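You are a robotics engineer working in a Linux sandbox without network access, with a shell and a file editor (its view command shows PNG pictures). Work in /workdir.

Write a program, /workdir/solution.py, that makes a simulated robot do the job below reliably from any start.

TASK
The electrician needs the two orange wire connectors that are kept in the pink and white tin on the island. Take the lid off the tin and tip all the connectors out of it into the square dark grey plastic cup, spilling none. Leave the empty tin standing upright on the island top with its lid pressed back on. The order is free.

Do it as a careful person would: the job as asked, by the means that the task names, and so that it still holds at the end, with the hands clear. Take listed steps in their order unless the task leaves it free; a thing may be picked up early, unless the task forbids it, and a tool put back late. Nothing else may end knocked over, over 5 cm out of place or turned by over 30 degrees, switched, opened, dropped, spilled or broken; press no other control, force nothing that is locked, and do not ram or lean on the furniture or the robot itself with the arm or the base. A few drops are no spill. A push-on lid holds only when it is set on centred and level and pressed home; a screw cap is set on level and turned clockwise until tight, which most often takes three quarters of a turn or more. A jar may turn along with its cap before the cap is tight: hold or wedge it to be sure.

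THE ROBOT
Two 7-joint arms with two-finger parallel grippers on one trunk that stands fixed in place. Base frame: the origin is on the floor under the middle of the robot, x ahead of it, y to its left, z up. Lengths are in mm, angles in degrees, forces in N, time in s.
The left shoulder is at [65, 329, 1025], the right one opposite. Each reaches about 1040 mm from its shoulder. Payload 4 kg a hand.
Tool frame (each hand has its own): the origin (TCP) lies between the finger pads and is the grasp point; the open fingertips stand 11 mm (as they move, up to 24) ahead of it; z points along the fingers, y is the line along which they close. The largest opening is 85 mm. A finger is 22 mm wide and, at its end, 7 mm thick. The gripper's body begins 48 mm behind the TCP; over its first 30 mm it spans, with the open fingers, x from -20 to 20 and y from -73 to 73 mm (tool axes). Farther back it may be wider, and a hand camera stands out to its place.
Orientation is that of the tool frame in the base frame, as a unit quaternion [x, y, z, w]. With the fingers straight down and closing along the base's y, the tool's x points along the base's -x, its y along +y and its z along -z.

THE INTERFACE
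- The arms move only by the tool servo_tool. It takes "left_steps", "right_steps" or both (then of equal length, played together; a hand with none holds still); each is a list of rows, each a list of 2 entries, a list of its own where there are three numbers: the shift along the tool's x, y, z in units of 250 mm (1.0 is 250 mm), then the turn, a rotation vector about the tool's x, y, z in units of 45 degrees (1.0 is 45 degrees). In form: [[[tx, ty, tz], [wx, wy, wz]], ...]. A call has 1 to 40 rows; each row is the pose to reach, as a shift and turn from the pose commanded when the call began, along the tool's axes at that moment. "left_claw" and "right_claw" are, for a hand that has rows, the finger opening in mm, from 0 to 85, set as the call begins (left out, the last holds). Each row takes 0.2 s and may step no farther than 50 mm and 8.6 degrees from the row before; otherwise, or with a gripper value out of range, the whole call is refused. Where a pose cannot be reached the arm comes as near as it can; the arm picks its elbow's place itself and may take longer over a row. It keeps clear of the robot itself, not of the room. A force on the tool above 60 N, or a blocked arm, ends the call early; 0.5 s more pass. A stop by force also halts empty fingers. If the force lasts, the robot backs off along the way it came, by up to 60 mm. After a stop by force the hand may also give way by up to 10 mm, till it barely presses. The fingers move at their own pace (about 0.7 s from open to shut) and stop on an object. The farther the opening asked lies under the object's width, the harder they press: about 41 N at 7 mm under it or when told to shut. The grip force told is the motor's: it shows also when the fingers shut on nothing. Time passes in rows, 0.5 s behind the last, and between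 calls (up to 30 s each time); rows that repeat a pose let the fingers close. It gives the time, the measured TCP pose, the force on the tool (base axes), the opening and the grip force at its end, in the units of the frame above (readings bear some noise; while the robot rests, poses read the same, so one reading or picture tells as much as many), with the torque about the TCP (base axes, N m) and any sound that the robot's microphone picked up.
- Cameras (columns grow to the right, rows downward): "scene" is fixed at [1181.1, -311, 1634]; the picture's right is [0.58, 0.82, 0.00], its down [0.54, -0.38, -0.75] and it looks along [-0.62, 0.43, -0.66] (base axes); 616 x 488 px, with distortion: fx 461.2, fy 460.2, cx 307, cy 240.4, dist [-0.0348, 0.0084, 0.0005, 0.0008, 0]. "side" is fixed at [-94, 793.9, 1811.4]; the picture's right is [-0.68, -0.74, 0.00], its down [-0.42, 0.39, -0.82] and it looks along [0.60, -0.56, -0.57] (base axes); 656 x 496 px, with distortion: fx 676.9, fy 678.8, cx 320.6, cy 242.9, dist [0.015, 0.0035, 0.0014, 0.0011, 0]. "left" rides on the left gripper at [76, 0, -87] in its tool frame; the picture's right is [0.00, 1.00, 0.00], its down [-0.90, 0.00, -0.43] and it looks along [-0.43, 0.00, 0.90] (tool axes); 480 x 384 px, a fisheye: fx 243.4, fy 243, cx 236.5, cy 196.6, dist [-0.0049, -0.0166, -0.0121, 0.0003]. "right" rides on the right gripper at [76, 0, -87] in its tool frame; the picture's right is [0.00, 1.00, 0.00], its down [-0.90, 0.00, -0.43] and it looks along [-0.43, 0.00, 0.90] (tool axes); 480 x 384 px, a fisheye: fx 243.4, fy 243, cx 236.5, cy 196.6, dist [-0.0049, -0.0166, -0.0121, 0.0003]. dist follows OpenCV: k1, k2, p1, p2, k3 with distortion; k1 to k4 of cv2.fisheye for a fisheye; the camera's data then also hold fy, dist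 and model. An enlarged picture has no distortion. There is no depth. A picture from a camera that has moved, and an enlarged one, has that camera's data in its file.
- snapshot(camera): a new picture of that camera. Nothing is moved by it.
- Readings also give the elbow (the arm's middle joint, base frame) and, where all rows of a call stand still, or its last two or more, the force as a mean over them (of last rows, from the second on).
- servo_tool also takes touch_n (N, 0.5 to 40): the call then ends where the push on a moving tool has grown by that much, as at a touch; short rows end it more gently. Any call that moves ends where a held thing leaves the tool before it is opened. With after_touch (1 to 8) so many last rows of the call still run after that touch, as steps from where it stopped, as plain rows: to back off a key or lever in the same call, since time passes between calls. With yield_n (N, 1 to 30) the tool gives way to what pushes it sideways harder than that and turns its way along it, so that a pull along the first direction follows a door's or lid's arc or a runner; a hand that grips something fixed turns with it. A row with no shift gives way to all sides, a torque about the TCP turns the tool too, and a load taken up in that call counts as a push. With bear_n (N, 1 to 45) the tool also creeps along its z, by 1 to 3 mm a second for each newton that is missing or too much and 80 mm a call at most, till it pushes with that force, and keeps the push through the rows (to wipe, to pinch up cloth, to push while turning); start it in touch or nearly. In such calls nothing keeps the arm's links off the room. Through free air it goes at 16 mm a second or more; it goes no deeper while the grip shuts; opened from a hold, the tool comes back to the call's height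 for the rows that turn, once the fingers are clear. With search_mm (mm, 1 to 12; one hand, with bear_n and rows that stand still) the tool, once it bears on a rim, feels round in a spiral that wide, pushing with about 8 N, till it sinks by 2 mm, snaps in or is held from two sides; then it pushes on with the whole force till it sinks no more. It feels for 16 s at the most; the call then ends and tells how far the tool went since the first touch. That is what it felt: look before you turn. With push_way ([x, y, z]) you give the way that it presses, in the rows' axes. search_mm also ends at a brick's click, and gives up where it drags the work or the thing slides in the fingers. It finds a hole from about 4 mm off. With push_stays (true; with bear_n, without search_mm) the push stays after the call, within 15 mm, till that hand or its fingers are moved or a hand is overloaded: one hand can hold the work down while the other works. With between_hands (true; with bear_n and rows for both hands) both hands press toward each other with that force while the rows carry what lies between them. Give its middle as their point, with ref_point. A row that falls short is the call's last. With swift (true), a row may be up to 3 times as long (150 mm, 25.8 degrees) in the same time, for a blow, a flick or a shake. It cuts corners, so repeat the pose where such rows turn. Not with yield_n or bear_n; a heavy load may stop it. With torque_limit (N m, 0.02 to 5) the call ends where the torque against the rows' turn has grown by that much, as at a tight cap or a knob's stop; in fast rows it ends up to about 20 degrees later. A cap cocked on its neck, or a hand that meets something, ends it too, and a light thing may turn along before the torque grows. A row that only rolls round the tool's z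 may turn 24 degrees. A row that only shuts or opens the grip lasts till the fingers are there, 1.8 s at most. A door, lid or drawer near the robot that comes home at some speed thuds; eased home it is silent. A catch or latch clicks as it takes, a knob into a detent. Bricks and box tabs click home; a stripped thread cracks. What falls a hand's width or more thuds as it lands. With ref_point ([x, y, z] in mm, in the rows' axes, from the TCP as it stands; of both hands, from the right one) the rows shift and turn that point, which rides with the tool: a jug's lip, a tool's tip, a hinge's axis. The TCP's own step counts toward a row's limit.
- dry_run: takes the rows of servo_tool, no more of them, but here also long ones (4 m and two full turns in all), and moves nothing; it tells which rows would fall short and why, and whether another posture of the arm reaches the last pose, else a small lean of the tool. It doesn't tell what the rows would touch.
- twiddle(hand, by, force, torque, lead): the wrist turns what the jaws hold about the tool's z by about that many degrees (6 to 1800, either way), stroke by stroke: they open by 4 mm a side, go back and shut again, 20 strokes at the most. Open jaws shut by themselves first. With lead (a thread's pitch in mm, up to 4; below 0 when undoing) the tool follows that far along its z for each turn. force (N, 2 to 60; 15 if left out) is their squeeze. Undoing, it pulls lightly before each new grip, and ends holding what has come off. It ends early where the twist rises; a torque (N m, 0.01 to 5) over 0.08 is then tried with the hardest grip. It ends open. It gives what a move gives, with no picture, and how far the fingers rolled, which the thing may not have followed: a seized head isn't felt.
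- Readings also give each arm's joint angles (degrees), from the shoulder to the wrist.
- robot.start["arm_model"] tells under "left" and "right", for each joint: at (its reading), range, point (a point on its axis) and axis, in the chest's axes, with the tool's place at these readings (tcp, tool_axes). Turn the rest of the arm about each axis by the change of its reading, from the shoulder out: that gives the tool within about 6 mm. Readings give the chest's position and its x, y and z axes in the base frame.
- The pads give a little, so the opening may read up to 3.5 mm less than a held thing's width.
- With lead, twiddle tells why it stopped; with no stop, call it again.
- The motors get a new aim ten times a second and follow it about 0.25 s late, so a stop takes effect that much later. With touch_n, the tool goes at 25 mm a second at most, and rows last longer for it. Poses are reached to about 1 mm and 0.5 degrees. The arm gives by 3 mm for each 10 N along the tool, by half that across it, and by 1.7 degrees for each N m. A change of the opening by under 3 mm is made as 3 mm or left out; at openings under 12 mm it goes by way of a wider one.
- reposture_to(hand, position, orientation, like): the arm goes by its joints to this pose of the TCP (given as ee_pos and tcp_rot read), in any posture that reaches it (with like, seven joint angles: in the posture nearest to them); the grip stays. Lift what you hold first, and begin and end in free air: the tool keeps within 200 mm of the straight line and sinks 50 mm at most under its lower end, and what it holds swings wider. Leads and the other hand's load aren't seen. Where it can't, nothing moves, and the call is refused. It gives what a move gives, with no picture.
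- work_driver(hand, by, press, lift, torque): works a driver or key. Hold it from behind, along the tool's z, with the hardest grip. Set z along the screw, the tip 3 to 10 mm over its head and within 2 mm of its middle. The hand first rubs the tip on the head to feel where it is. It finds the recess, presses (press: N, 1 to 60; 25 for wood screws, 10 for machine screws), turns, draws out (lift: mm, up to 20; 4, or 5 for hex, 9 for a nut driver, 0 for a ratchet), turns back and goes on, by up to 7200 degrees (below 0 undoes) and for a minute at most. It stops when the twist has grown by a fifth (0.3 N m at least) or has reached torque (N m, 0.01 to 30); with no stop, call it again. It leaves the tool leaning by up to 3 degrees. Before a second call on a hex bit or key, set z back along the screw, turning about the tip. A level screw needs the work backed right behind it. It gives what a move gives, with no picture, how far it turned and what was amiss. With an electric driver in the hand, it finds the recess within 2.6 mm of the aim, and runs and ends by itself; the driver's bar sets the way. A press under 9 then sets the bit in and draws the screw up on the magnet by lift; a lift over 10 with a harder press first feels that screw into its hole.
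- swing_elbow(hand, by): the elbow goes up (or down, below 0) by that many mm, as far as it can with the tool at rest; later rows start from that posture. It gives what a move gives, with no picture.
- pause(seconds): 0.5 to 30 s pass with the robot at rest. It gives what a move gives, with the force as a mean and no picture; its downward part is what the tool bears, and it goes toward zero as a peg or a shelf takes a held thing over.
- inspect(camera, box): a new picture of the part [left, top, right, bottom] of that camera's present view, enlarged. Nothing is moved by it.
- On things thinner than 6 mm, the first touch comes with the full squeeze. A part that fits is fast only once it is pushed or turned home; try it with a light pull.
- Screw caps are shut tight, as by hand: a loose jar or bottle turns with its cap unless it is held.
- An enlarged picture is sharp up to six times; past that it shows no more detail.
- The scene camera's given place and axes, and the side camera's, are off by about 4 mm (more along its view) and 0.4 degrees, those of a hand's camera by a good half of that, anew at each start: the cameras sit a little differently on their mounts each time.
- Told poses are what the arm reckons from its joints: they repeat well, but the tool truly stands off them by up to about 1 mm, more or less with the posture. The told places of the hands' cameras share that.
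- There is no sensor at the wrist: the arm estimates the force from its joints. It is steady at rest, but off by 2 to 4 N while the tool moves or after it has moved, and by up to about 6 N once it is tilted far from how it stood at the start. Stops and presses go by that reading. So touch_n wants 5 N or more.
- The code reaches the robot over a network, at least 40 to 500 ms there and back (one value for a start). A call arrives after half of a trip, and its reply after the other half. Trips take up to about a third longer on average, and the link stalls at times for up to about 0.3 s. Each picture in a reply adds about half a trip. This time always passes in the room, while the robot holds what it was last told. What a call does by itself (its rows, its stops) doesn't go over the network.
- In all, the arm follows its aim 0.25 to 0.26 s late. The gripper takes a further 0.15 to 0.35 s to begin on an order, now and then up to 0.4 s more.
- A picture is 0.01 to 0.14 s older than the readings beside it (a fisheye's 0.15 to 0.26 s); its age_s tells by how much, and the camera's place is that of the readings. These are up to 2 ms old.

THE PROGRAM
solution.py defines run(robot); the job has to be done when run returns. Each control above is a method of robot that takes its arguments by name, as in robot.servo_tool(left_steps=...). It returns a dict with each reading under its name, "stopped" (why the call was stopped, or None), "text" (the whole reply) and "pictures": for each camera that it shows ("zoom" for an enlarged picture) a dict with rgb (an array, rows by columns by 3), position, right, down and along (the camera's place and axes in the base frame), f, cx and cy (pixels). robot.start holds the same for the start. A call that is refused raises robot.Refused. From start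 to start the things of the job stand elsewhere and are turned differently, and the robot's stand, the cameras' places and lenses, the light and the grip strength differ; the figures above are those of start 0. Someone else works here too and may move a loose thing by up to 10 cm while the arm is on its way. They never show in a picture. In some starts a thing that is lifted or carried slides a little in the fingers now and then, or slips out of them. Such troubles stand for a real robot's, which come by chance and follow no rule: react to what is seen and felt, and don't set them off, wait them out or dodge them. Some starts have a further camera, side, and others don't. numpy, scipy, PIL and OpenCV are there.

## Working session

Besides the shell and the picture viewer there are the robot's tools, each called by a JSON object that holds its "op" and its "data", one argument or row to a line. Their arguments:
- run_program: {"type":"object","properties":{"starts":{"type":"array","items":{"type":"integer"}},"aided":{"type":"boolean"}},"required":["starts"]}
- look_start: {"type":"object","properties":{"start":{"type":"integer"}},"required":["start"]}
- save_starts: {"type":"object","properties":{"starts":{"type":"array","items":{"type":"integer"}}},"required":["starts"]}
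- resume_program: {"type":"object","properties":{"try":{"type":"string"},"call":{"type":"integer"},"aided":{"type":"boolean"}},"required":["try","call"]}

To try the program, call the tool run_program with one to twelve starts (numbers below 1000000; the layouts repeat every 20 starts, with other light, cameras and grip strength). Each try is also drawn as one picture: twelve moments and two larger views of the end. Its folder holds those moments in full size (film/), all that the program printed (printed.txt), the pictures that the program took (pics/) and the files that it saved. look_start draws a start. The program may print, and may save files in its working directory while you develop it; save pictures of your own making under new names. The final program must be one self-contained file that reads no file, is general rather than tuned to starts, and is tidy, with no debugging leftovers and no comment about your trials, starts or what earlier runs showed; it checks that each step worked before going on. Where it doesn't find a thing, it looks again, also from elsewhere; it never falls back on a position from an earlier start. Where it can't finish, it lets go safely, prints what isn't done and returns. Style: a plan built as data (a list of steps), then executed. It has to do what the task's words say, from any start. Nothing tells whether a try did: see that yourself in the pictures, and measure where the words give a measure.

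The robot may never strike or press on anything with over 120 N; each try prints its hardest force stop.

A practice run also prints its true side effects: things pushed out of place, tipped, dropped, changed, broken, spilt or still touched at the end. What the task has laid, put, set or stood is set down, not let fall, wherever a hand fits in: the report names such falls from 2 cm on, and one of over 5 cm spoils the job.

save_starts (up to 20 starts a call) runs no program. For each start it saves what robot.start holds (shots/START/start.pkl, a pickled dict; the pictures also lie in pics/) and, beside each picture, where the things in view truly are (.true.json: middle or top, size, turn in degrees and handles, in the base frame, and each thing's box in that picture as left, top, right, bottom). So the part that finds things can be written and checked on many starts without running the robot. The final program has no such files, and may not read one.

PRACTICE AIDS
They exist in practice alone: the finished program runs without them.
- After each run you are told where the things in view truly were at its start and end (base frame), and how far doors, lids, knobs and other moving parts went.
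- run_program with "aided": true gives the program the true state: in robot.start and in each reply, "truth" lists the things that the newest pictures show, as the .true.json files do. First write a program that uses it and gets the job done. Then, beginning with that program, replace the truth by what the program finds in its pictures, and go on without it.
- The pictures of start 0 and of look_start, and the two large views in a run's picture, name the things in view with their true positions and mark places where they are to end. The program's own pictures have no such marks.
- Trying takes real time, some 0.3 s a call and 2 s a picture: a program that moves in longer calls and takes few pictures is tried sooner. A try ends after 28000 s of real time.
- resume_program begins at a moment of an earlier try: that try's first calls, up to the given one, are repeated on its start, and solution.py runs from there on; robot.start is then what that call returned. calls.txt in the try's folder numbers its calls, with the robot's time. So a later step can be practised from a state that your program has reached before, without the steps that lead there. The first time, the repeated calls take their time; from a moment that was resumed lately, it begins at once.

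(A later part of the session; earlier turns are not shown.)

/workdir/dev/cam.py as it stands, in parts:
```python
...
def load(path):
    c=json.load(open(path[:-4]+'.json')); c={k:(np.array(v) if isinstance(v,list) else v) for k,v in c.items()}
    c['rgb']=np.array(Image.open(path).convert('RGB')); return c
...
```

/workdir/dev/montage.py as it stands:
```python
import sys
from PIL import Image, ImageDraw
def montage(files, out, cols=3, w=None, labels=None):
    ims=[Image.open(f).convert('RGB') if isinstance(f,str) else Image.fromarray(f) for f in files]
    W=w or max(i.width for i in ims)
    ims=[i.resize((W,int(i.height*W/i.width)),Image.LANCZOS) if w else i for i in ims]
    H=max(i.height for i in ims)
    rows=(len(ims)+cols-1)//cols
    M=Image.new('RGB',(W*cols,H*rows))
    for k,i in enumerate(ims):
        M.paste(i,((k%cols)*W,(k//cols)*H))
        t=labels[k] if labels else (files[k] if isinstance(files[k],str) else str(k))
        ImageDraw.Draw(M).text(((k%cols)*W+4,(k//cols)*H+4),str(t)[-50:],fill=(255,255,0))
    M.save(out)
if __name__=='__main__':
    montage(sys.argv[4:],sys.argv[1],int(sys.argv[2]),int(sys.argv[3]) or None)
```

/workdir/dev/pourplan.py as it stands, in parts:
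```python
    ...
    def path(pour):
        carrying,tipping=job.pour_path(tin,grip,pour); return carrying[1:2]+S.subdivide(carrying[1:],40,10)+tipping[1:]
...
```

```bash
cd /workdir && cat > dev/cupviews2.py <<'EOF'
"""For each try: the last hand picture that looks straight down into the cup (true place from shots/), brightened."""
import glob, json, os, sys, numpy as np, cv2
from PIL import Image
sys.path.insert(0, 'dev')
from montage import montage
ims, labels = [], []
for d in sys.argv[2:]:
    start = d.split('start')[-1]
    t = json.load(open(f'shots/{start}/pics/000_scene.true.json'))
    things = t if isinstance(t, list) else t.get('things', t)
    cup = np.array([x for x in things if x['name'] == 'parts cup'][0]['centre']); cup[2] = 915
    fs = sorted(glob.glob(f'{d}/pics/*_left.png') + glob.glob(f'{d}/pics/*_right.png'))
    best = None
    for f in fs[len(fs)//2:]:
        c = json.load(open(f[:-4] + '.json'))
        off = np.hypot(*(np.array(c['position'][:2]) - cup[:2]))
        score = off - 0.02 * int(os.path.basename(f)[:3])
        if best is None or score < best[0]:
            best = (score, f, c, off)
    _, f, c, off = best
    v = cup - np.array(c['position'])
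    x, y, z = v @ c['right'], v @ c['down'], v @ c['along']
    th = np.arctan2(np.hypot(x, y), z); r = np.hypot(x, y) + 1e-9
    u, w = int(c['cx'] + c['f'] * th * x / r), int(c['cy'] + c['f'] * th * y / r)
    rgb = np.pad(np.array(Image.open(f).convert('RGB')), ((100, 100), (100, 100), (0, 0)))
    crop = rgb[w + 40:w + 160, u + 40:u + 160]
    crop = (255 * (crop / 255.) ** 0.55).astype(np.uint8)
    ims.append(cv2.resize(crop, (330, 330), interpolation=cv2.INTER_CUBIC)); labels.append(f'{start} {os.path.basename(f)} off {off:.0f}')
montage(ims, sys.argv[1], 4, None, labels)
EOF
python dev/cupviews2.py /tmp/cups037.png runs/037_start42[2-9]
```

```text
(no output)
```

View /tmp/cups037.png

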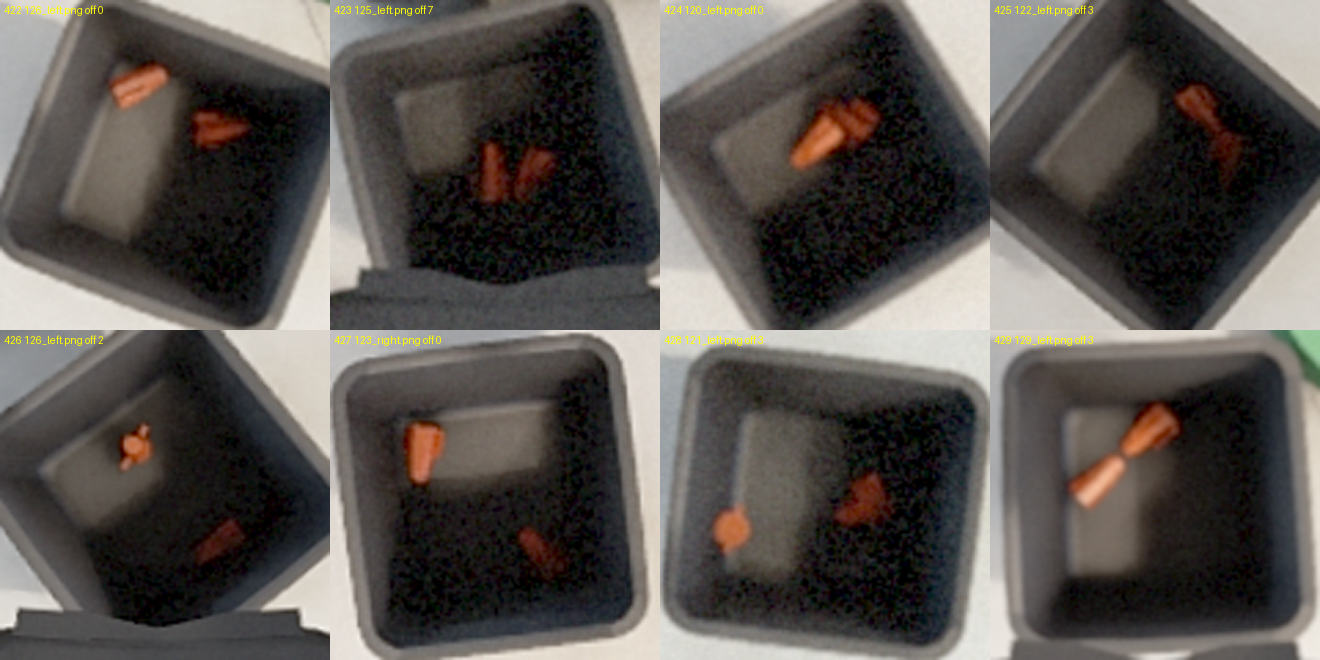

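{"op": "run_program", "data": {
  "starts": [430,431,432,433,434,435,436,437,438,439]
}}

```text
start 430: the program ran to its end; ended at 233 s after 140 calls; force stops 0; side effects: none; picture: runs/039_start430/film.png
truly, at the start (base frame, mm): tea tin middle [565.0, 160.0, 946.0], turned 90.0 degrees; parts cup middle [722.0, 237.0, 932.0], turned 46.0 degrees; island top top [1000.0, -50.0, 890.0], turned 90.0 degrees; lid middle [565.0, 160.0, 997.0], turned 90.0 degrees; fitting list middle [575.0, -145.0, 893.0], its own corners [[662.0, 8.0, 893.0], [448.0, -22.0, 893.0], [487.0, -298.0, 893.0], [701.0, -268.0, 893.0]], 100% lying open; clipboard middle [577.0, -163.0, 896.0], turned -172.0 degrees
truly, at the end (base frame, mm): tea tin middle [570.0, 160.0, 946.0], turned 89.0 degrees; parts cup middle [722.0, 237.0, 932.0], turned 46.0 degrees; wire connector middle [721.0, 211.0, 900.0], turned 130.0 degrees; island top top [1000.0, -50.0, 890.0], turned 90.0 degrees; lid middle [570.0, 160.0, 997.0], turned 89.0 degrees; glue bottle middle [688.0, 378.0, 982.0], turned 55.0 degrees; first clipboard clip middle [597.0, -304.0, 908.0], turned to -0.0 degrees (shut 0.0, open 30.0); clipboard middle [577.0, -163.0, 896.0], turned -172.0 degrees; fitting list middle [575.0, -145.0, 893.0], its own corners [[662.0, 8.0, 893.0], [448.0, -22.0, 893.0], [487.0, -298.0, 893.0], [701.0, -268.0, 893.0]], 100% lying open; tape measure middle [793.0, 389.0, 929.0], turned 80.0 degrees; island pan unit upper drawer middle [648.0, 223.0, 775.0], slid to 0.0 (shut 0.0, open 454.0)
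truly, parts that move: first clipboard clip turns from 0 (shut) to 30 (open) degrees: -0 at the start, -0 to -0 on the way, -0 at the end; red tape measure hook slides from 0 (shut) to 75 (open) mm: -0 at the start, -0 to -0 on the way, -0 at the end; island pan unit upper drawer slides from 0 (shut) to 454 (open) mm: 0 at the start, 0 to 0 on the way, 0 at the end; island pan unit centre drawer slides from 0 (shut) to 454 (open) mm: 0 at the start, 0 to 0 on the way, 0 at the end; island linen unit upper drawer slides from 0 (shut) to 454 (open) mm: 0 at the start, 0 to 0 on the way, 0 at the end
Done: the connectors are in the cup and the empty tin stands shut.

start 431: the program ran to its end; ended at 226 s after 142 calls; force stops 0; side effects: none; picture: runs/039_start431/film.png
truly, at the start (base frame, mm): tea tin middle [630.0, 111.0, 946.0], turned 90.0 degrees; parts cup middle [797.0, 223.0, 932.0], turned 75.0 degrees; island top top [1000.0, -50.0, 890.0], turned 90.0 degrees; fitting list middle [575.0, -145.0, 893.0], its own corners [[662.0, 8.0, 893.0], [448.0, -22.0, 893.0], [487.0, -298.0, 893.0], [701.0, -268.0, 893.0]], 100% lying open; lid middle [630.0, 111.0, 997.0], turned 90.0 degrees; clipboard middle [577.0, -163.0, 896.0], turned -172.0 degrees; first clipboard clip middle [597.0, -304.0, 908.0], turned to -0.0 degrees (shut 0.0, open 30.0)
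truly, at the end (base frame, mm): tea tin middle [632.0, 110.0, 946.0], turned 90.0 degrees; parts cup middle [797.0, 223.0, 932.0], turned 75.0 degrees; wire connector middle [804.0, 191.0, 900.0], turned -82.0 degrees; island top top [1000.0, -50.0, 890.0], turned 90.0 degrees; lid middle [632.0, 110.0, 997.0], turned 90.0 degrees; first clipboard clip middle [597.0, -304.0, 908.0], turned to -0.0 degrees (shut 0.0, open 30.0); glue bottle middle [688.0, 378.0, 982.0], turned 55.0 degrees; clipboard middle [577.0, -163.0, 896.0], turned -172.0 degrees; fitting list middle [575.0, -145.0, 893.0], its own corners [[662.0, 8.0, 893.0], [448.0, -22.0, 893.0], [487.0, -298.0, 893.0], [701.0, -268.0, 893.0]], 100% lying open; tape measure middle [793.0, 389.0, 929.0], turned 80.0 degrees; island pan unit upper drawer middle [648.0, 223.0, 775.0], slid to 0.0 (shut 0.0, open 454.0)
truly, parts that move: first clipboard clip turns from 0 (shut) to 30 (open) degrees: -0 at the start, -0 to -0 on the way, -0 at the end; red tape measure hook slides from 0 (shut) to 75 (open) mm: -0 at the start, -0 to -0 on the way, -0 at the end; island pan unit upper drawer slides from 0 (shut) to 454 (open) mm: 0 at the start, 0 to 0 on the way, 0 at the end; island pan unit centre drawer slides from 0 (shut) to 454 (open) mm: 0 at the start, 0 to 0 on the way, 0 at the end
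Done: the connectors are in the cup and the empty tin stands shut.

start 432: the program ran to its end; ended at 241 s after 138 calls; force stops 0; side effects: none; picture: runs/039_start432/film.png
truly, at the start (base frame, mm): tea tin middle [630.0, 109.0, 946.0], turned 90.0 degrees; parts cup middle [884.0, 121.0, 932.0], turned -118.0 degrees; island top top [1000.0, -50.0, 890.0], turned 90.0 degrees; lid middle [630.0, 109.0, 997.0], turned 90.0 degrees; fitting list middle [575.0, -145.0, 893.0], its own corners [[662.0, 8.0, 893.0], [448.0, -22.0, 893.0], [487.0, -298.0, 893.0], [701.0, -268.0, 893.0]], 100% lying open; clipboard middle [577.0, -163.0, 896.0], turned -172.0 degrees
truly, at the end (base frame, mm): tea tin middle [633.0, 107.0, 946.0], turned 90.0 degrees; parts cup middle [884.0, 121.0, 932.0], turned -118.0 degrees; wire connector middle [876.0, 111.0, 900.0], turned -16.0 degrees; wire connector middle [912.0, 114.0, 900.0], turned 21.0 degrees; island top top [1000.0, -50.0, 890.0], turned 90.0 degrees; lid middle [633.0, 107.0, 997.0], turned 90.0 degrees; first clipboard clip middle [597.0, -304.0, 908.0], turned to -0.0 degrees (shut 0.0, open 30.0); glue bottle middle [688.0, 378.0, 982.0], turned 55.0 degrees; clipboard middle [577.0, -163.0, 896.0], turned -172.0 degrees; fitting list middle [575.0, -145.0, 893.0], its own corners [[662.0, 8.0, 893.0], [448.0, -22.0, 893.0], [487.0, -298.0, 893.0], [701.0, -268.0, 893.0]], 100% lying open; tape measure middle [793.0, 389.0, 929.0], turned 80.0 degrees; island pan unit upper drawer middle [648.0, 223.0, 775.0], slid to 0.0 (shut 0.0, open 454.0)
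truly, parts that move: first clipboard clip turns from 0 (shut) to 30 (open) degrees: -0 at the start, -0 to -0 on the way, -0 at the end; red tape measure hook slides from 0 (shut) to 75 (open) mm: -0 at the start, -0 to -0 on the way, -0 at the end; island pan unit upper drawer slides from 0 (shut) to 454 (open) mm: 0 at the start, 0 to 0 on the way, 0 at the end; yellow tape measure hook slides from 0 (shut) to 75 (open) mm: -0 at the start, -0 to -0 on the way, -0 at the end; island cutlery unit upper drawer slides from 0 (shut) to 454 (open) mm: 0 at the start, 0 to 0 on the way, 0 at the end; island pan unit centre drawer slides from 0 (shut) to 454 (open) mm: 0 at the start, 0 to 0 on the way, 0 at the end
Done: the connectors are in the cup and the empty tin stands shut.

start 433: the program ran to its end; ended at 295 s after 143 calls; force stops 0; side effects: none; picture: runs/039_start433/film.png
truly, at the start (base frame, mm): tea tin middle [682.0, 210.0, 946.0], turned 90.0 degrees; parts cup middle [855.0, 270.0, 932.0], turned -138.0 degrees; island top top [1000.0, 0.0, 890.0], turned 90.0 degrees; fitting list middle [575.0, -95.0, 893.0], its own corners [[662.0, 58.0, 893.0], [448.0, 28.0, 893.0], [487.0, -248.0, 893.0], [701.0, -218.0, 893.0]], 100% lying open; clipboard middle [577.0, -113.0, 896.0], turned -172.0 degrees; first clipboard clip middle [597.0, -254.0, 908.0], turned to -0.0 degrees (shut 0.0, open 30.0); lid middle [682.0, 210.0, 997.0], turned 90.0 degrees
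truly, at the end (base frame, mm): tea tin middle [688.0, 208.0, 946.0], turned 89.0 degrees; parts cup middle [855.0, 270.0, 932.0], turned -138.0 degrees; wire connector middle [857.0, 253.0, 900.0], turned 48.0 degrees; wire connector middle [857.0, 312.0, 900.0], turned -36.0 degrees; island top top [1000.0, 0.0, 890.0], turned 90.0 degrees; lid middle [688.0, 208.0, 998.0], turned 89.0 degrees; glue bottle middle [688.0, 427.0, 982.0], turned 55.0 degrees; first clipboard clip middle [597.0, -254.0, 908.0], turned to -0.0 degrees (shut 0.0, open 30.0); tape measure middle [793.0, 439.0, 929.0], turned 80.0 degrees; clipboard middle [577.0, -113.0, 896.0], turned -172.0 degrees; fitting list middle [575.0, -95.0, 893.0], its own corners [[662.0, 58.0, 893.0], [448.0, 28.0, 893.0], [487.0, -248.0, 893.0], [701.0, -218.0, 893.0]], 100% lying open; red tape measure hook middle [797.0, 460.0, 901.0], slid to -0.0 (shut 0.0, open 75.0); island pan unit upper drawer middle [648.0, 272.0, 775.0], slid to 0.0 (shut 0.0, open 454.0)
truly, parts that move: first clipboard clip turns from 0 (shut) to 30 (open) degrees: -0 at the start, -0 to -0 on the way, -0 at the end; red tape measure hook slides from 0 (shut) to 75 (open) mm: -0 at the start, -0 to -0 on the way, -0 at the end; island pan unit upper drawer slides from 0 (shut) to 454 (open) mm: 0 at the start, 0 to 0 on the way, 0 at the end; yellow tape measure hook slides from 0 (shut) to 75 (open) mm: -0 at the start, -0 to -0 on the way, -0 at the end; island pan unit centre drawer slides from 0 (shut) to 454 (open) mm: 0 at the start, 0 to 0 on the way, 0 at the end
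Done: the connectors are in the cup and the empty tin stands shut.

start 434: the program ran to its end; ended at 218 s after 136 calls; force stops 0; side effects: none; picture: runs/039_start434/film.png
truly, at the start (base frame, mm): tea tin middle [630.0, 110.0, 946.0], turned 90.0 degrees; parts cup middle [818.0, 194.0, 932.0], turned 120.0 degrees; island top top [1000.0, -50.0, 890.0], turned 90.0 degrees; lid middle [630.0, 110.0, 997.0], turned 90.0 degrees; fitting list middle [575.0, -145.0, 893.0], its own corners [[662.0, 8.0, 893.0], [448.0, -22.0, 893.0], [487.0, -298.0, 893.0], [701.0, -268.0, 893.0]], 100% lying open; clipboard middle [577.0, -163.0, 896.0], turned -172.0 degrees; first clipboard clip middle [597.0, -304.0, 908.0], turned to -0.0 degrees (shut 0.0, open 30.0)
truly, at the end (base frame, mm): tea tin middle [633.0, 109.0, 946.0], turned 91.0 degrees; parts cup middle [818.0, 194.0, 932.0], turned 120.0 degrees; wire connector middle [822.0, 208.0, 900.0], turned -53.0 degrees; wire connector middle [842.0, 198.0, 900.0], turned -179.0 degrees; island top top [1000.0, -50.0, 890.0], turned 90.0 degrees; lid middle [633.0, 109.0, 997.0], turned 91.0 degrees; first clipboard clip middle [597.0, -304.0, 908.0], turned to -0.0 degrees (shut 0.0, open 30.0); glue bottle middle [688.0, 377.0, 982.0], turned 55.0 degrees; clipboard middle [577.0, -163.0, 896.0], turned -172.0 degrees; fitting list middle [575.0, -145.0, 893.0], its own corners [[662.0, 8.0, 893.0], [448.0, -22.0, 893.0], [487.0, -298.0, 893.0], [701.0, -268.0, 893.0]], 100% lying open; tape measure middle [793.0, 389.0, 929.0], turned 80.0 degrees; island pan unit upper drawer middle [648.0, 222.0, 775.0], slid to 0.0 (shut 0.0, open 454.0)
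truly, parts that move: first clipboard clip turns from 0 (shut) to 30 (open) degrees: -0 at the start, -0 to -0 on the way, -0 at the end; red tape measure hook slides from 0 (shut) to 75 (open) mm: -0 at the start, -0 to -0 on the way, -0 at the end; island pan unit upper drawer slides from 0 (shut) to 454 (open) mm: 0 at the start, 0 to 0 on the way, 0 at the end; yellow tape measure hook slides from 0 (shut) to 75 (open) mm: -0 at the start, -0 to -0 on the way, -0 at the end; island cutlery unit upper drawer slides from 0 (shut) to 454 (open) mm: 0 at the start, 0 to 0 on the way, 0 at the end; island pan unit centre drawer slides from 0 (shut) to 454 (open) mm: 0 at the start, 0 to 0 on the way, 0 at the end
Done: the connectors are in the cup and the empty tin stands shut.

start 435: the program ran to its end; ended at 356 s after 211 calls; force stops 0; side effects: none; picture: runs/039_start435/film.png
truly, at the start (base frame, mm): tea tin middle [588.0, 160.0, 946.0], turned 90.0 degrees; parts cup middle [899.0, 110.0, 932.0], turned -153.0 degrees; island top top [1000.0, -50.0, 890.0], turned 90.0 degrees; lid middle [588.0, 160.0, 997.0], turned 90.0 degrees; fitting list middle [575.0, -145.0, 893.0], its own corners [[662.0, 8.0, 893.0], [448.0, -22.0, 893.0], [487.0, -298.0, 893.0], [701.0, -268.0, 893.0]], 100% lying open; clipboard middle [577.0, -163.0, 896.0], turned -172.0 degrees
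truly, at the end (base frame, mm): tea tin middle [591.0, 158.0, 946.0], turned 89.0 degrees; parts cup middle [899.0, 110.0, 932.0], turned -153.0 degrees; wire connector middle [876.0, 90.0, 900.0], turned -63.0 degrees; island top top [1000.0, -50.0, 890.0], turned 90.0 degrees; lid middle [591.0, 158.0, 997.0], turned 89.0 degrees; glue bottle middle [688.0, 378.0, 982.0], turned 55.0 degrees; first clipboard clip middle [597.0, -304.0, 908.0], turned to -0.0 degrees (shut 0.0, open 30.0); clipboard middle [577.0, -163.0, 896.0], turned -172.0 degrees; fitting list middle [575.0, -145.0, 893.0], its own corners [[662.0, 8.0, 893.0], [448.0, -22.0, 893.0], [487.0, -298.0, 893.0], [701.0, -268.0, 893.0]], 100% lying open; tape measure middle [793.0, 389.0, 929.0], turned 80.0 degrees; island pan unit upper drawer middle [648.0, 223.0, 775.0], slid to 0.0 (shut 0.0, open 454.0)
truly, parts that move: first clipboard clip turns from 0 (shut) to 30 (open) degrees: -0 at the start, -0 to -0 on the way, -0 at the end; red tape measure hook slides from 0 (shut) to 75 (open) mm: -0 at the start, -0 to -0 on the way, -0 at the end; island pan unit upper drawer slides from 0 (shut) to 454 (open) mm: 0 at the start, 0 to 0 on the way, 0 at the end; yellow tape measure hook slides from 0 (shut) to 75 (open) mm: -0 at the start, -0 to -0 on the way, -0 at the end; island pan unit centre drawer slides from 0 (shut) to 454 (open) mm: 0 at the start, 0 to 0 on the way, 0 at the end
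Could not set the lid on the empty tin: stopped in row 4 (left hand): the held thing left the tool; the commanded pose is now the measured one
Could not set the lid on the empty tin: stopped in row 7 (left hand): the held thing left the tool; the commanded pose is now the measured one
Done: the connectors are in the cup and the empty tin stands shut.

start 436: the program ran to its end; ended at 301 s after 178 calls; force stops 0; side effects: none; picture: runs/039_start436/film.png
truly, at the start (base frame, mm): tea tin middle [630.0, 226.0, 946.0], turned 90.0 degrees; parts cup middle [781.0, 249.0, 932.0], turned -75.0 degrees; island top top [1000.0, -50.0, 890.0], turned 90.0 degrees; lid middle [630.0, 226.0, 997.0], turned 90.0 degrees; fitting list middle [575.0, -145.0, 893.0], its own corners [[662.0, 8.0, 893.0], [448.0, -22.0, 893.0], [487.0, -298.0, 893.0], [701.0, -268.0, 893.0]], 100% lying open; clipboard middle [577.0, -163.0, 896.0], turned -172.0 degrees
truly, at the end (base frame, mm): tea tin middle [632.0, 225.0, 946.0], turned 90.0 degrees; parts cup middle [781.0, 249.0, 932.0], turned -75.0 degrees; wire connector middle [764.0, 221.0, 900.0], turned -4.0 degrees; wire connector middle [809.0, 222.0, 900.0], turned 100.0 degrees; island top top [1000.0, -50.0, 890.0], turned 90.0 degrees; lid middle [632.0, 225.0, 997.0], turned 90.0 degrees; glue bottle middle [688.0, 377.0, 982.0], turned 55.0 degrees; first clipboard clip middle [597.0, -304.0, 908.0], turned to -0.0 degrees (shut 0.0, open 30.0); tape measure middle [793.0, 389.0, 929.0], turned 80.0 degrees; clipboard middle [577.0, -163.0, 896.0], turned -172.0 degrees; fitting list middle [575.0, -145.0, 893.0], its own corners [[662.0, 8.0, 893.0], [448.0, -22.0, 893.0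], [487.0, -298.0, 893.0], [701.0, -268.0, 893.0]], 100% lying open; red tape measure hook middle [797.0, 410.0, 901.0], slid to -0.0 (shut 0.0, open 75.0); island pan unit upper drawer middle [648.0, 222.0, 775.0], slid to 0.0 (shut 0.0, open 454.0)
truly, parts that move: first clipboard clip turns from 0 (shut) to 30 (open) degrees: -0 at the start, -0 to -0 on the way, -0 at the end; red tape measure hook slides from 0 (shut) to 75 (open) mm: -0 at the start, -0 to -0 on the way, -0 at the end; island pan unit upper drawer slides from 0 (shut) to 454 (open) mm: 0 at the start, 0 to 0 on the way, 0 at the end; island pan unit centre drawer slides from 0 (shut) to 454 (open) mm: 0 at the start, 0 to 0 on the way, 0 at the end; island linen unit upper drawer slides from 0 (shut) to 454 (open) mm: 0 at the start, 0 to 0 on the way, 0 at the end
Could not set the lid on the empty tin: stopped in row 4 (left hand): the held thing left the tool; the commanded pose is now the measured one
Done: the connectors are in the cup and the empty tin stands shut.

start 437: the program ran to its end; ended at 267 s after 140 calls; force stops 0; side effects: none; picture: runs/039_start437/film.png
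truly, at the start (base frame, mm): tea tin middle [630.0, 204.0, 946.0], turned 90.0 degrees; parts cup middle [810.0, 163.0, 932.0], turned 32.0 degrees; island top top [1000.0, -100.0, 890.0], turned 90.0 degrees; lid middle [630.0, 204.0, 997.0], turned 90.0 degrees; fitting list middle [575.0, -195.0, 893.0], its own corners [[662.0, -42.0, 893.0], [448.0, -72.0, 893.0], [487.0, -348.0, 893.0], [701.0, -318.0, 893.0]], 100% lying open; clipboard middle [577.0, -213.0, 896.0], turned -172.0 degrees
truly, at the end (base frame, mm): tea tin middle [634.0, 203.0, 946.0], turned 90.0 degrees; parts cup middle [810.0, 163.0, 932.0], turned 32.0 degrees; wire connector middle [793.0, 188.0, 906.0], turned 117.0 degrees; wire connector middle [821.0, 135.0, 900.0], turned -131.0 degrees; island top top [1000.0, -100.0, 890.0], turned 90.0 degrees; lid middle [634.0, 203.0, 997.0], turned 90.0 degrees; glue bottle middle [688.0, 327.0, 982.0], turned 55.0 degrees; tape measure middle [793.0, 339.0, 929.0], turned 80.0 degrees; clipboard middle [577.0, -213.0, 896.0], turned -172.0 degrees; first clipboard clip middle [597.0, -354.0, 908.0], turned to -0.0 degrees (shut 0.0, open 30.0); fitting list middle [575.0, -195.0, 893.0], its own corners [[662.0, -42.0, 893.0], [448.0, -72.0, 893.0], [487.0, -348.0, 893.0], [701.0, -318.0, 893.0]], 100% lying open; red tape measure hook middle [797.0, 360.0, 901.0], slid to -0.0 (shut 0.0, open 75.0); island pan unit upper drawer middle [648.0, 172.0, 775.0], slid to 0.0 (shut 0.0, open 454.0)
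truly, parts that move: first clipboard clip turns from 0 (shut) to 30 (open) degrees: -0 at the start, -0 to -0 on the way, -0 at the end; red tape measure hook slides from 0 (shut) to 75 (open) mm: -0 at the start, -0 to -0 on the way, -0 at the end; island pan unit upper drawer slides from 0 (shut) to 454 (open) mm: 0 at the start, 0 to 0 on the way, 0 at the end; island pan unit centre drawer slides from 0 (shut) to 454 (open) mm: 0 at the start, 0 to 0 on the way, 0 at the end; island linen unit upper drawer slides from 0 (shut) to 454 (open) mm: 0 at the start, 0 to 0 on the way, 0 at the end; yellow tape measure hook slides from 0 (shut) to 75 (open) mm: -0 at the start, -0 to -0 on the way, -0 at the end
Done: the connectors are in the cup and the empty tin stands shut.

start 438: the program ran to its end; ended at 290 s after 144 calls; force stops 0; side effects: none; picture: runs/039_start438/film.png
truly, at the start (base frame, mm): tea tin middle [580.0, 160.0, 946.0], turned 90.0 degrees; parts cup middle [864.0, 71.0, 932.0], turned 112.0 degrees; island top top [1000.0, -50.0, 890.0], turned 90.0 degrees; lid middle [580.0, 160.0, 997.0], turned 90.0 degrees; fitting list middle [575.0, -145.0, 893.0], its own corners [[662.0, 8.0, 893.0], [448.0, -22.0, 893.0], [487.0, -298.0, 893.0], [701.0, -268.0, 893.0]], 100% lying open; clipboard middle [577.0, -163.0, 896.0], turned -172.0 degrees
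truly, at the end (base frame, mm): tea tin middle [583.0, 159.0, 946.0], turned 90.0 degrees; parts cup middle [864.0, 72.0, 932.0], turned 112.0 degrees; wire connector middle [829.0, 87.0, 900.0], turned 53.0 degrees; island top top [1000.0, -50.0, 890.0], turned 90.0 degrees; lid middle [583.0, 159.0, 997.0], turned 89.0 degrees; glue bottle middle [688.0, 378.0, 982.0], turned 55.0 degrees; first clipboard clip middle [597.0, -304.0, 908.0], turned to -0.0 degrees (shut 0.0, open 30.0); clipboard middle [577.0, -163.0, 896.0], turned -172.0 degrees; fitting list middle [575.0, -145.0, 893.0], its own corners [[662.0, 8.0, 893.0], [448.0, -22.0, 893.0], [487.0, -298.0, 893.0], [701.0, -268.0, 893.0]], 100% lying open; tape measure middle [793.0, 389.0, 929.0], turned 80.0 degrees; island pan unit upper drawer middle [648.0, 223.0, 775.0], slid to 0.0 (shut 0.0, open 454.0)
truly, parts that move: first clipboard clip turns from 0 (shut) to 30 (open) degrees: -0 at the start, -0 to -0 on the way, -0 at the end; red tape measure hook slides from 0 (shut) to 75 (open) mm: -0 at the start, -0 to -0 on the way, -0 at the end; island pan unit upper drawer slides from 0 (shut) to 454 (open) mm: 0 at the start, 0 to 0 on the way, 0 at the end; yellow tape measure hook slides from 0 (shut) to 75 (open) mm: -0 at the start, -0 to -0 on the way, -0 at the end; island pan unit centre drawer slides from 0 (shut) to 454 (open) mm: 0 at the start, 0 to 0 on the way, 0 at the end; island linen unit upper drawer slides from 0 (shut) to 454 (open) mm: 0 at the start, 0 to 0 on the way, 0 at the end
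Done: the connectors are in the cup and the empty tin stands shut.

start 439: the program ran to its end; ended at 277 s after 146 calls; force stops 0; side effects: none; picture: runs/039_start439/film.png
truly, at the start (base frame, mm): tea tin middle [583.0, 210.0, 946.0], turned 90.0 degrees; parts cup middle [847.0, 286.0, 932.0], turned -151.0 degrees; island top top [1000.0, 0.0, 890.0], turned 90.0 degrees; lid middle [583.0, 210.0, 997.0], turned 90.0 degrees; fitting list middle [575.0, -95.0, 893.0], its own corners [[662.0, 58.0, 893.0], [448.0, 28.0, 893.0], [487.0, -248.0, 893.0], [701.0, -218.0, 893.0]], 100% lying open; clipboard middle [577.0, -113.0, 896.0], turned -172.0 degrees; first clipboard clip middle [597.0, -254.0, 908.0], turned to -0.0 degrees (shut 0.0, open 30.0)
truly, at the end (base frame, mm): tea tin middle [584.0, 207.0, 946.0], turned 91.0 degrees; parts cup middle [847.0, 286.0, 932.0], turned -151.0 degrees; wire connector middle [882.0, 297.0, 900.0], turned 10.0 degrees; wire connector middle [830.0, 250.0, 900.0], turned -138.0 degrees; island top top [1000.0, 0.0, 890.0], turned 90.0 degrees; lid middle [584.0, 207.0, 997.0], turned 90.0 degrees; glue bottle middle [688.0, 427.0, 982.0], turned 55.0 degrees; first clipboard clip middle [597.0, -254.0, 908.0], turned to -0.0 degrees (shut 0.0, open 30.0); clipboard middle [577.0, -113.0, 896.0], turned -172.0 degrees; fitting list middle [575.0, -95.0, 893.0], its own corners [[662.0, 58.0, 893.0], [448.0, 28.0, 893.0], [487.0, -248.0, 893.0], [701.0, -218.0, 893.0]], 100% lying open; tape measure middle [793.0, 439.0, 929.0], turned 80.0 degrees; island pan unit upper drawer middle [648.0, 272.0, 775.0], slid to 0.0 (shut 0.0, open 454.0)
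truly, parts that move: first clipboard clip turns from 0 (shut) to 30 (open) degrees: -0 at the start, -0 to -0 on the way, -0 at the end; red tape measure hook slides from 0 (shut) to 75 (open) mm: -0 at the start, -0 to -0 on the way, -0 at the end; island pan unit upper drawer slides from 0 (shut) to 454 (open) mm: 0 at the start, 0 to 0 on the way, 0 at the end; yellow tape measure hook slides from 0 (shut) to 75 (open) mm: -0 at the start, -0 to -0 on the way, -0 at the end; island pan unit centre drawer slides from 0 (shut) to 454 (open) mm: 0 at the start, 0 to 0 on the way, 0 at the end
Done: the connectors are in the cup and the empty tin stands shut.
```

{"op": "save_starts", "data": {
  "starts": [430,431,435,438]
}}

```text
shots/430: start.pkl, pics/000_scene.true.json, pics/000_right.true.json, pics/000_left.true.json, pics/000_side.true.json
shots/431: start.pkl, pics/000_scene.true.json, pics/000_right.true.json, pics/000_left.true.json, pics/000_side.true.json
shots/435: start.pkl, pics/000_scene.true.json, pics/000_right.true.json, pics/000_left.true.json, pics/000_side.true.json
shots/438: start.pkl, pics/000_scene.true.json, pics/000_right.true.json, pics/000_left.true.json, pics/000_side.true.json
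```

```bash
cd /workdir && python dev/cupviews2.py /tmp/cups039.png runs/039_start430 runs/039_start431 runs/039_start435 runs/039_start438 && md5sum solution.py runs/039_start439/solution.py runs/037_start429/solution.py
```

```text
1ab6197cb492dff0be9b18a00b8d2c2d  solution.py
1ab6197cb492dff0be9b18a00b8d2c2d  runs/039_start439/solution.py
1ab6197cb492dff0be9b18a00b8d2c2d  runs/037_start429/solution.py
```

View /tmp/cups039.png

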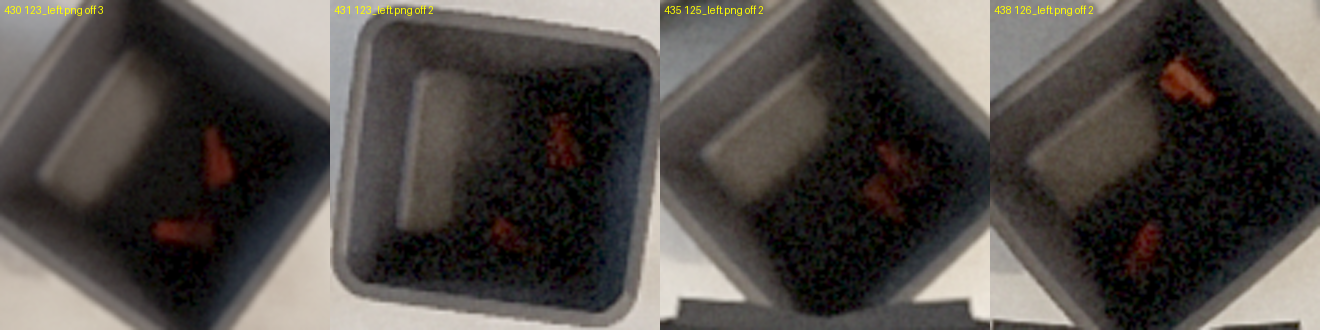

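View /workdir/runs/039_start435/film.png

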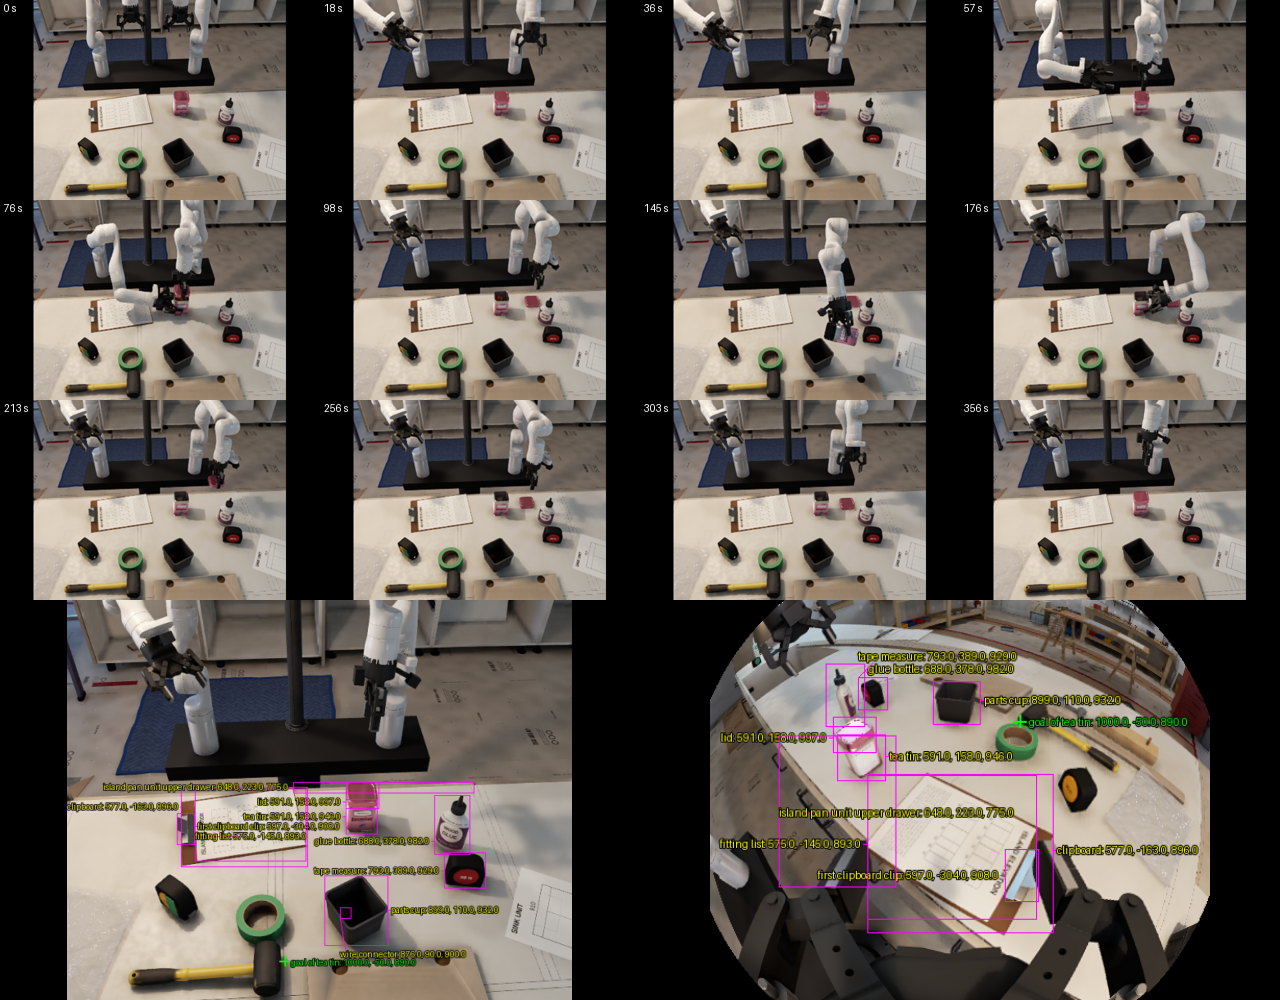

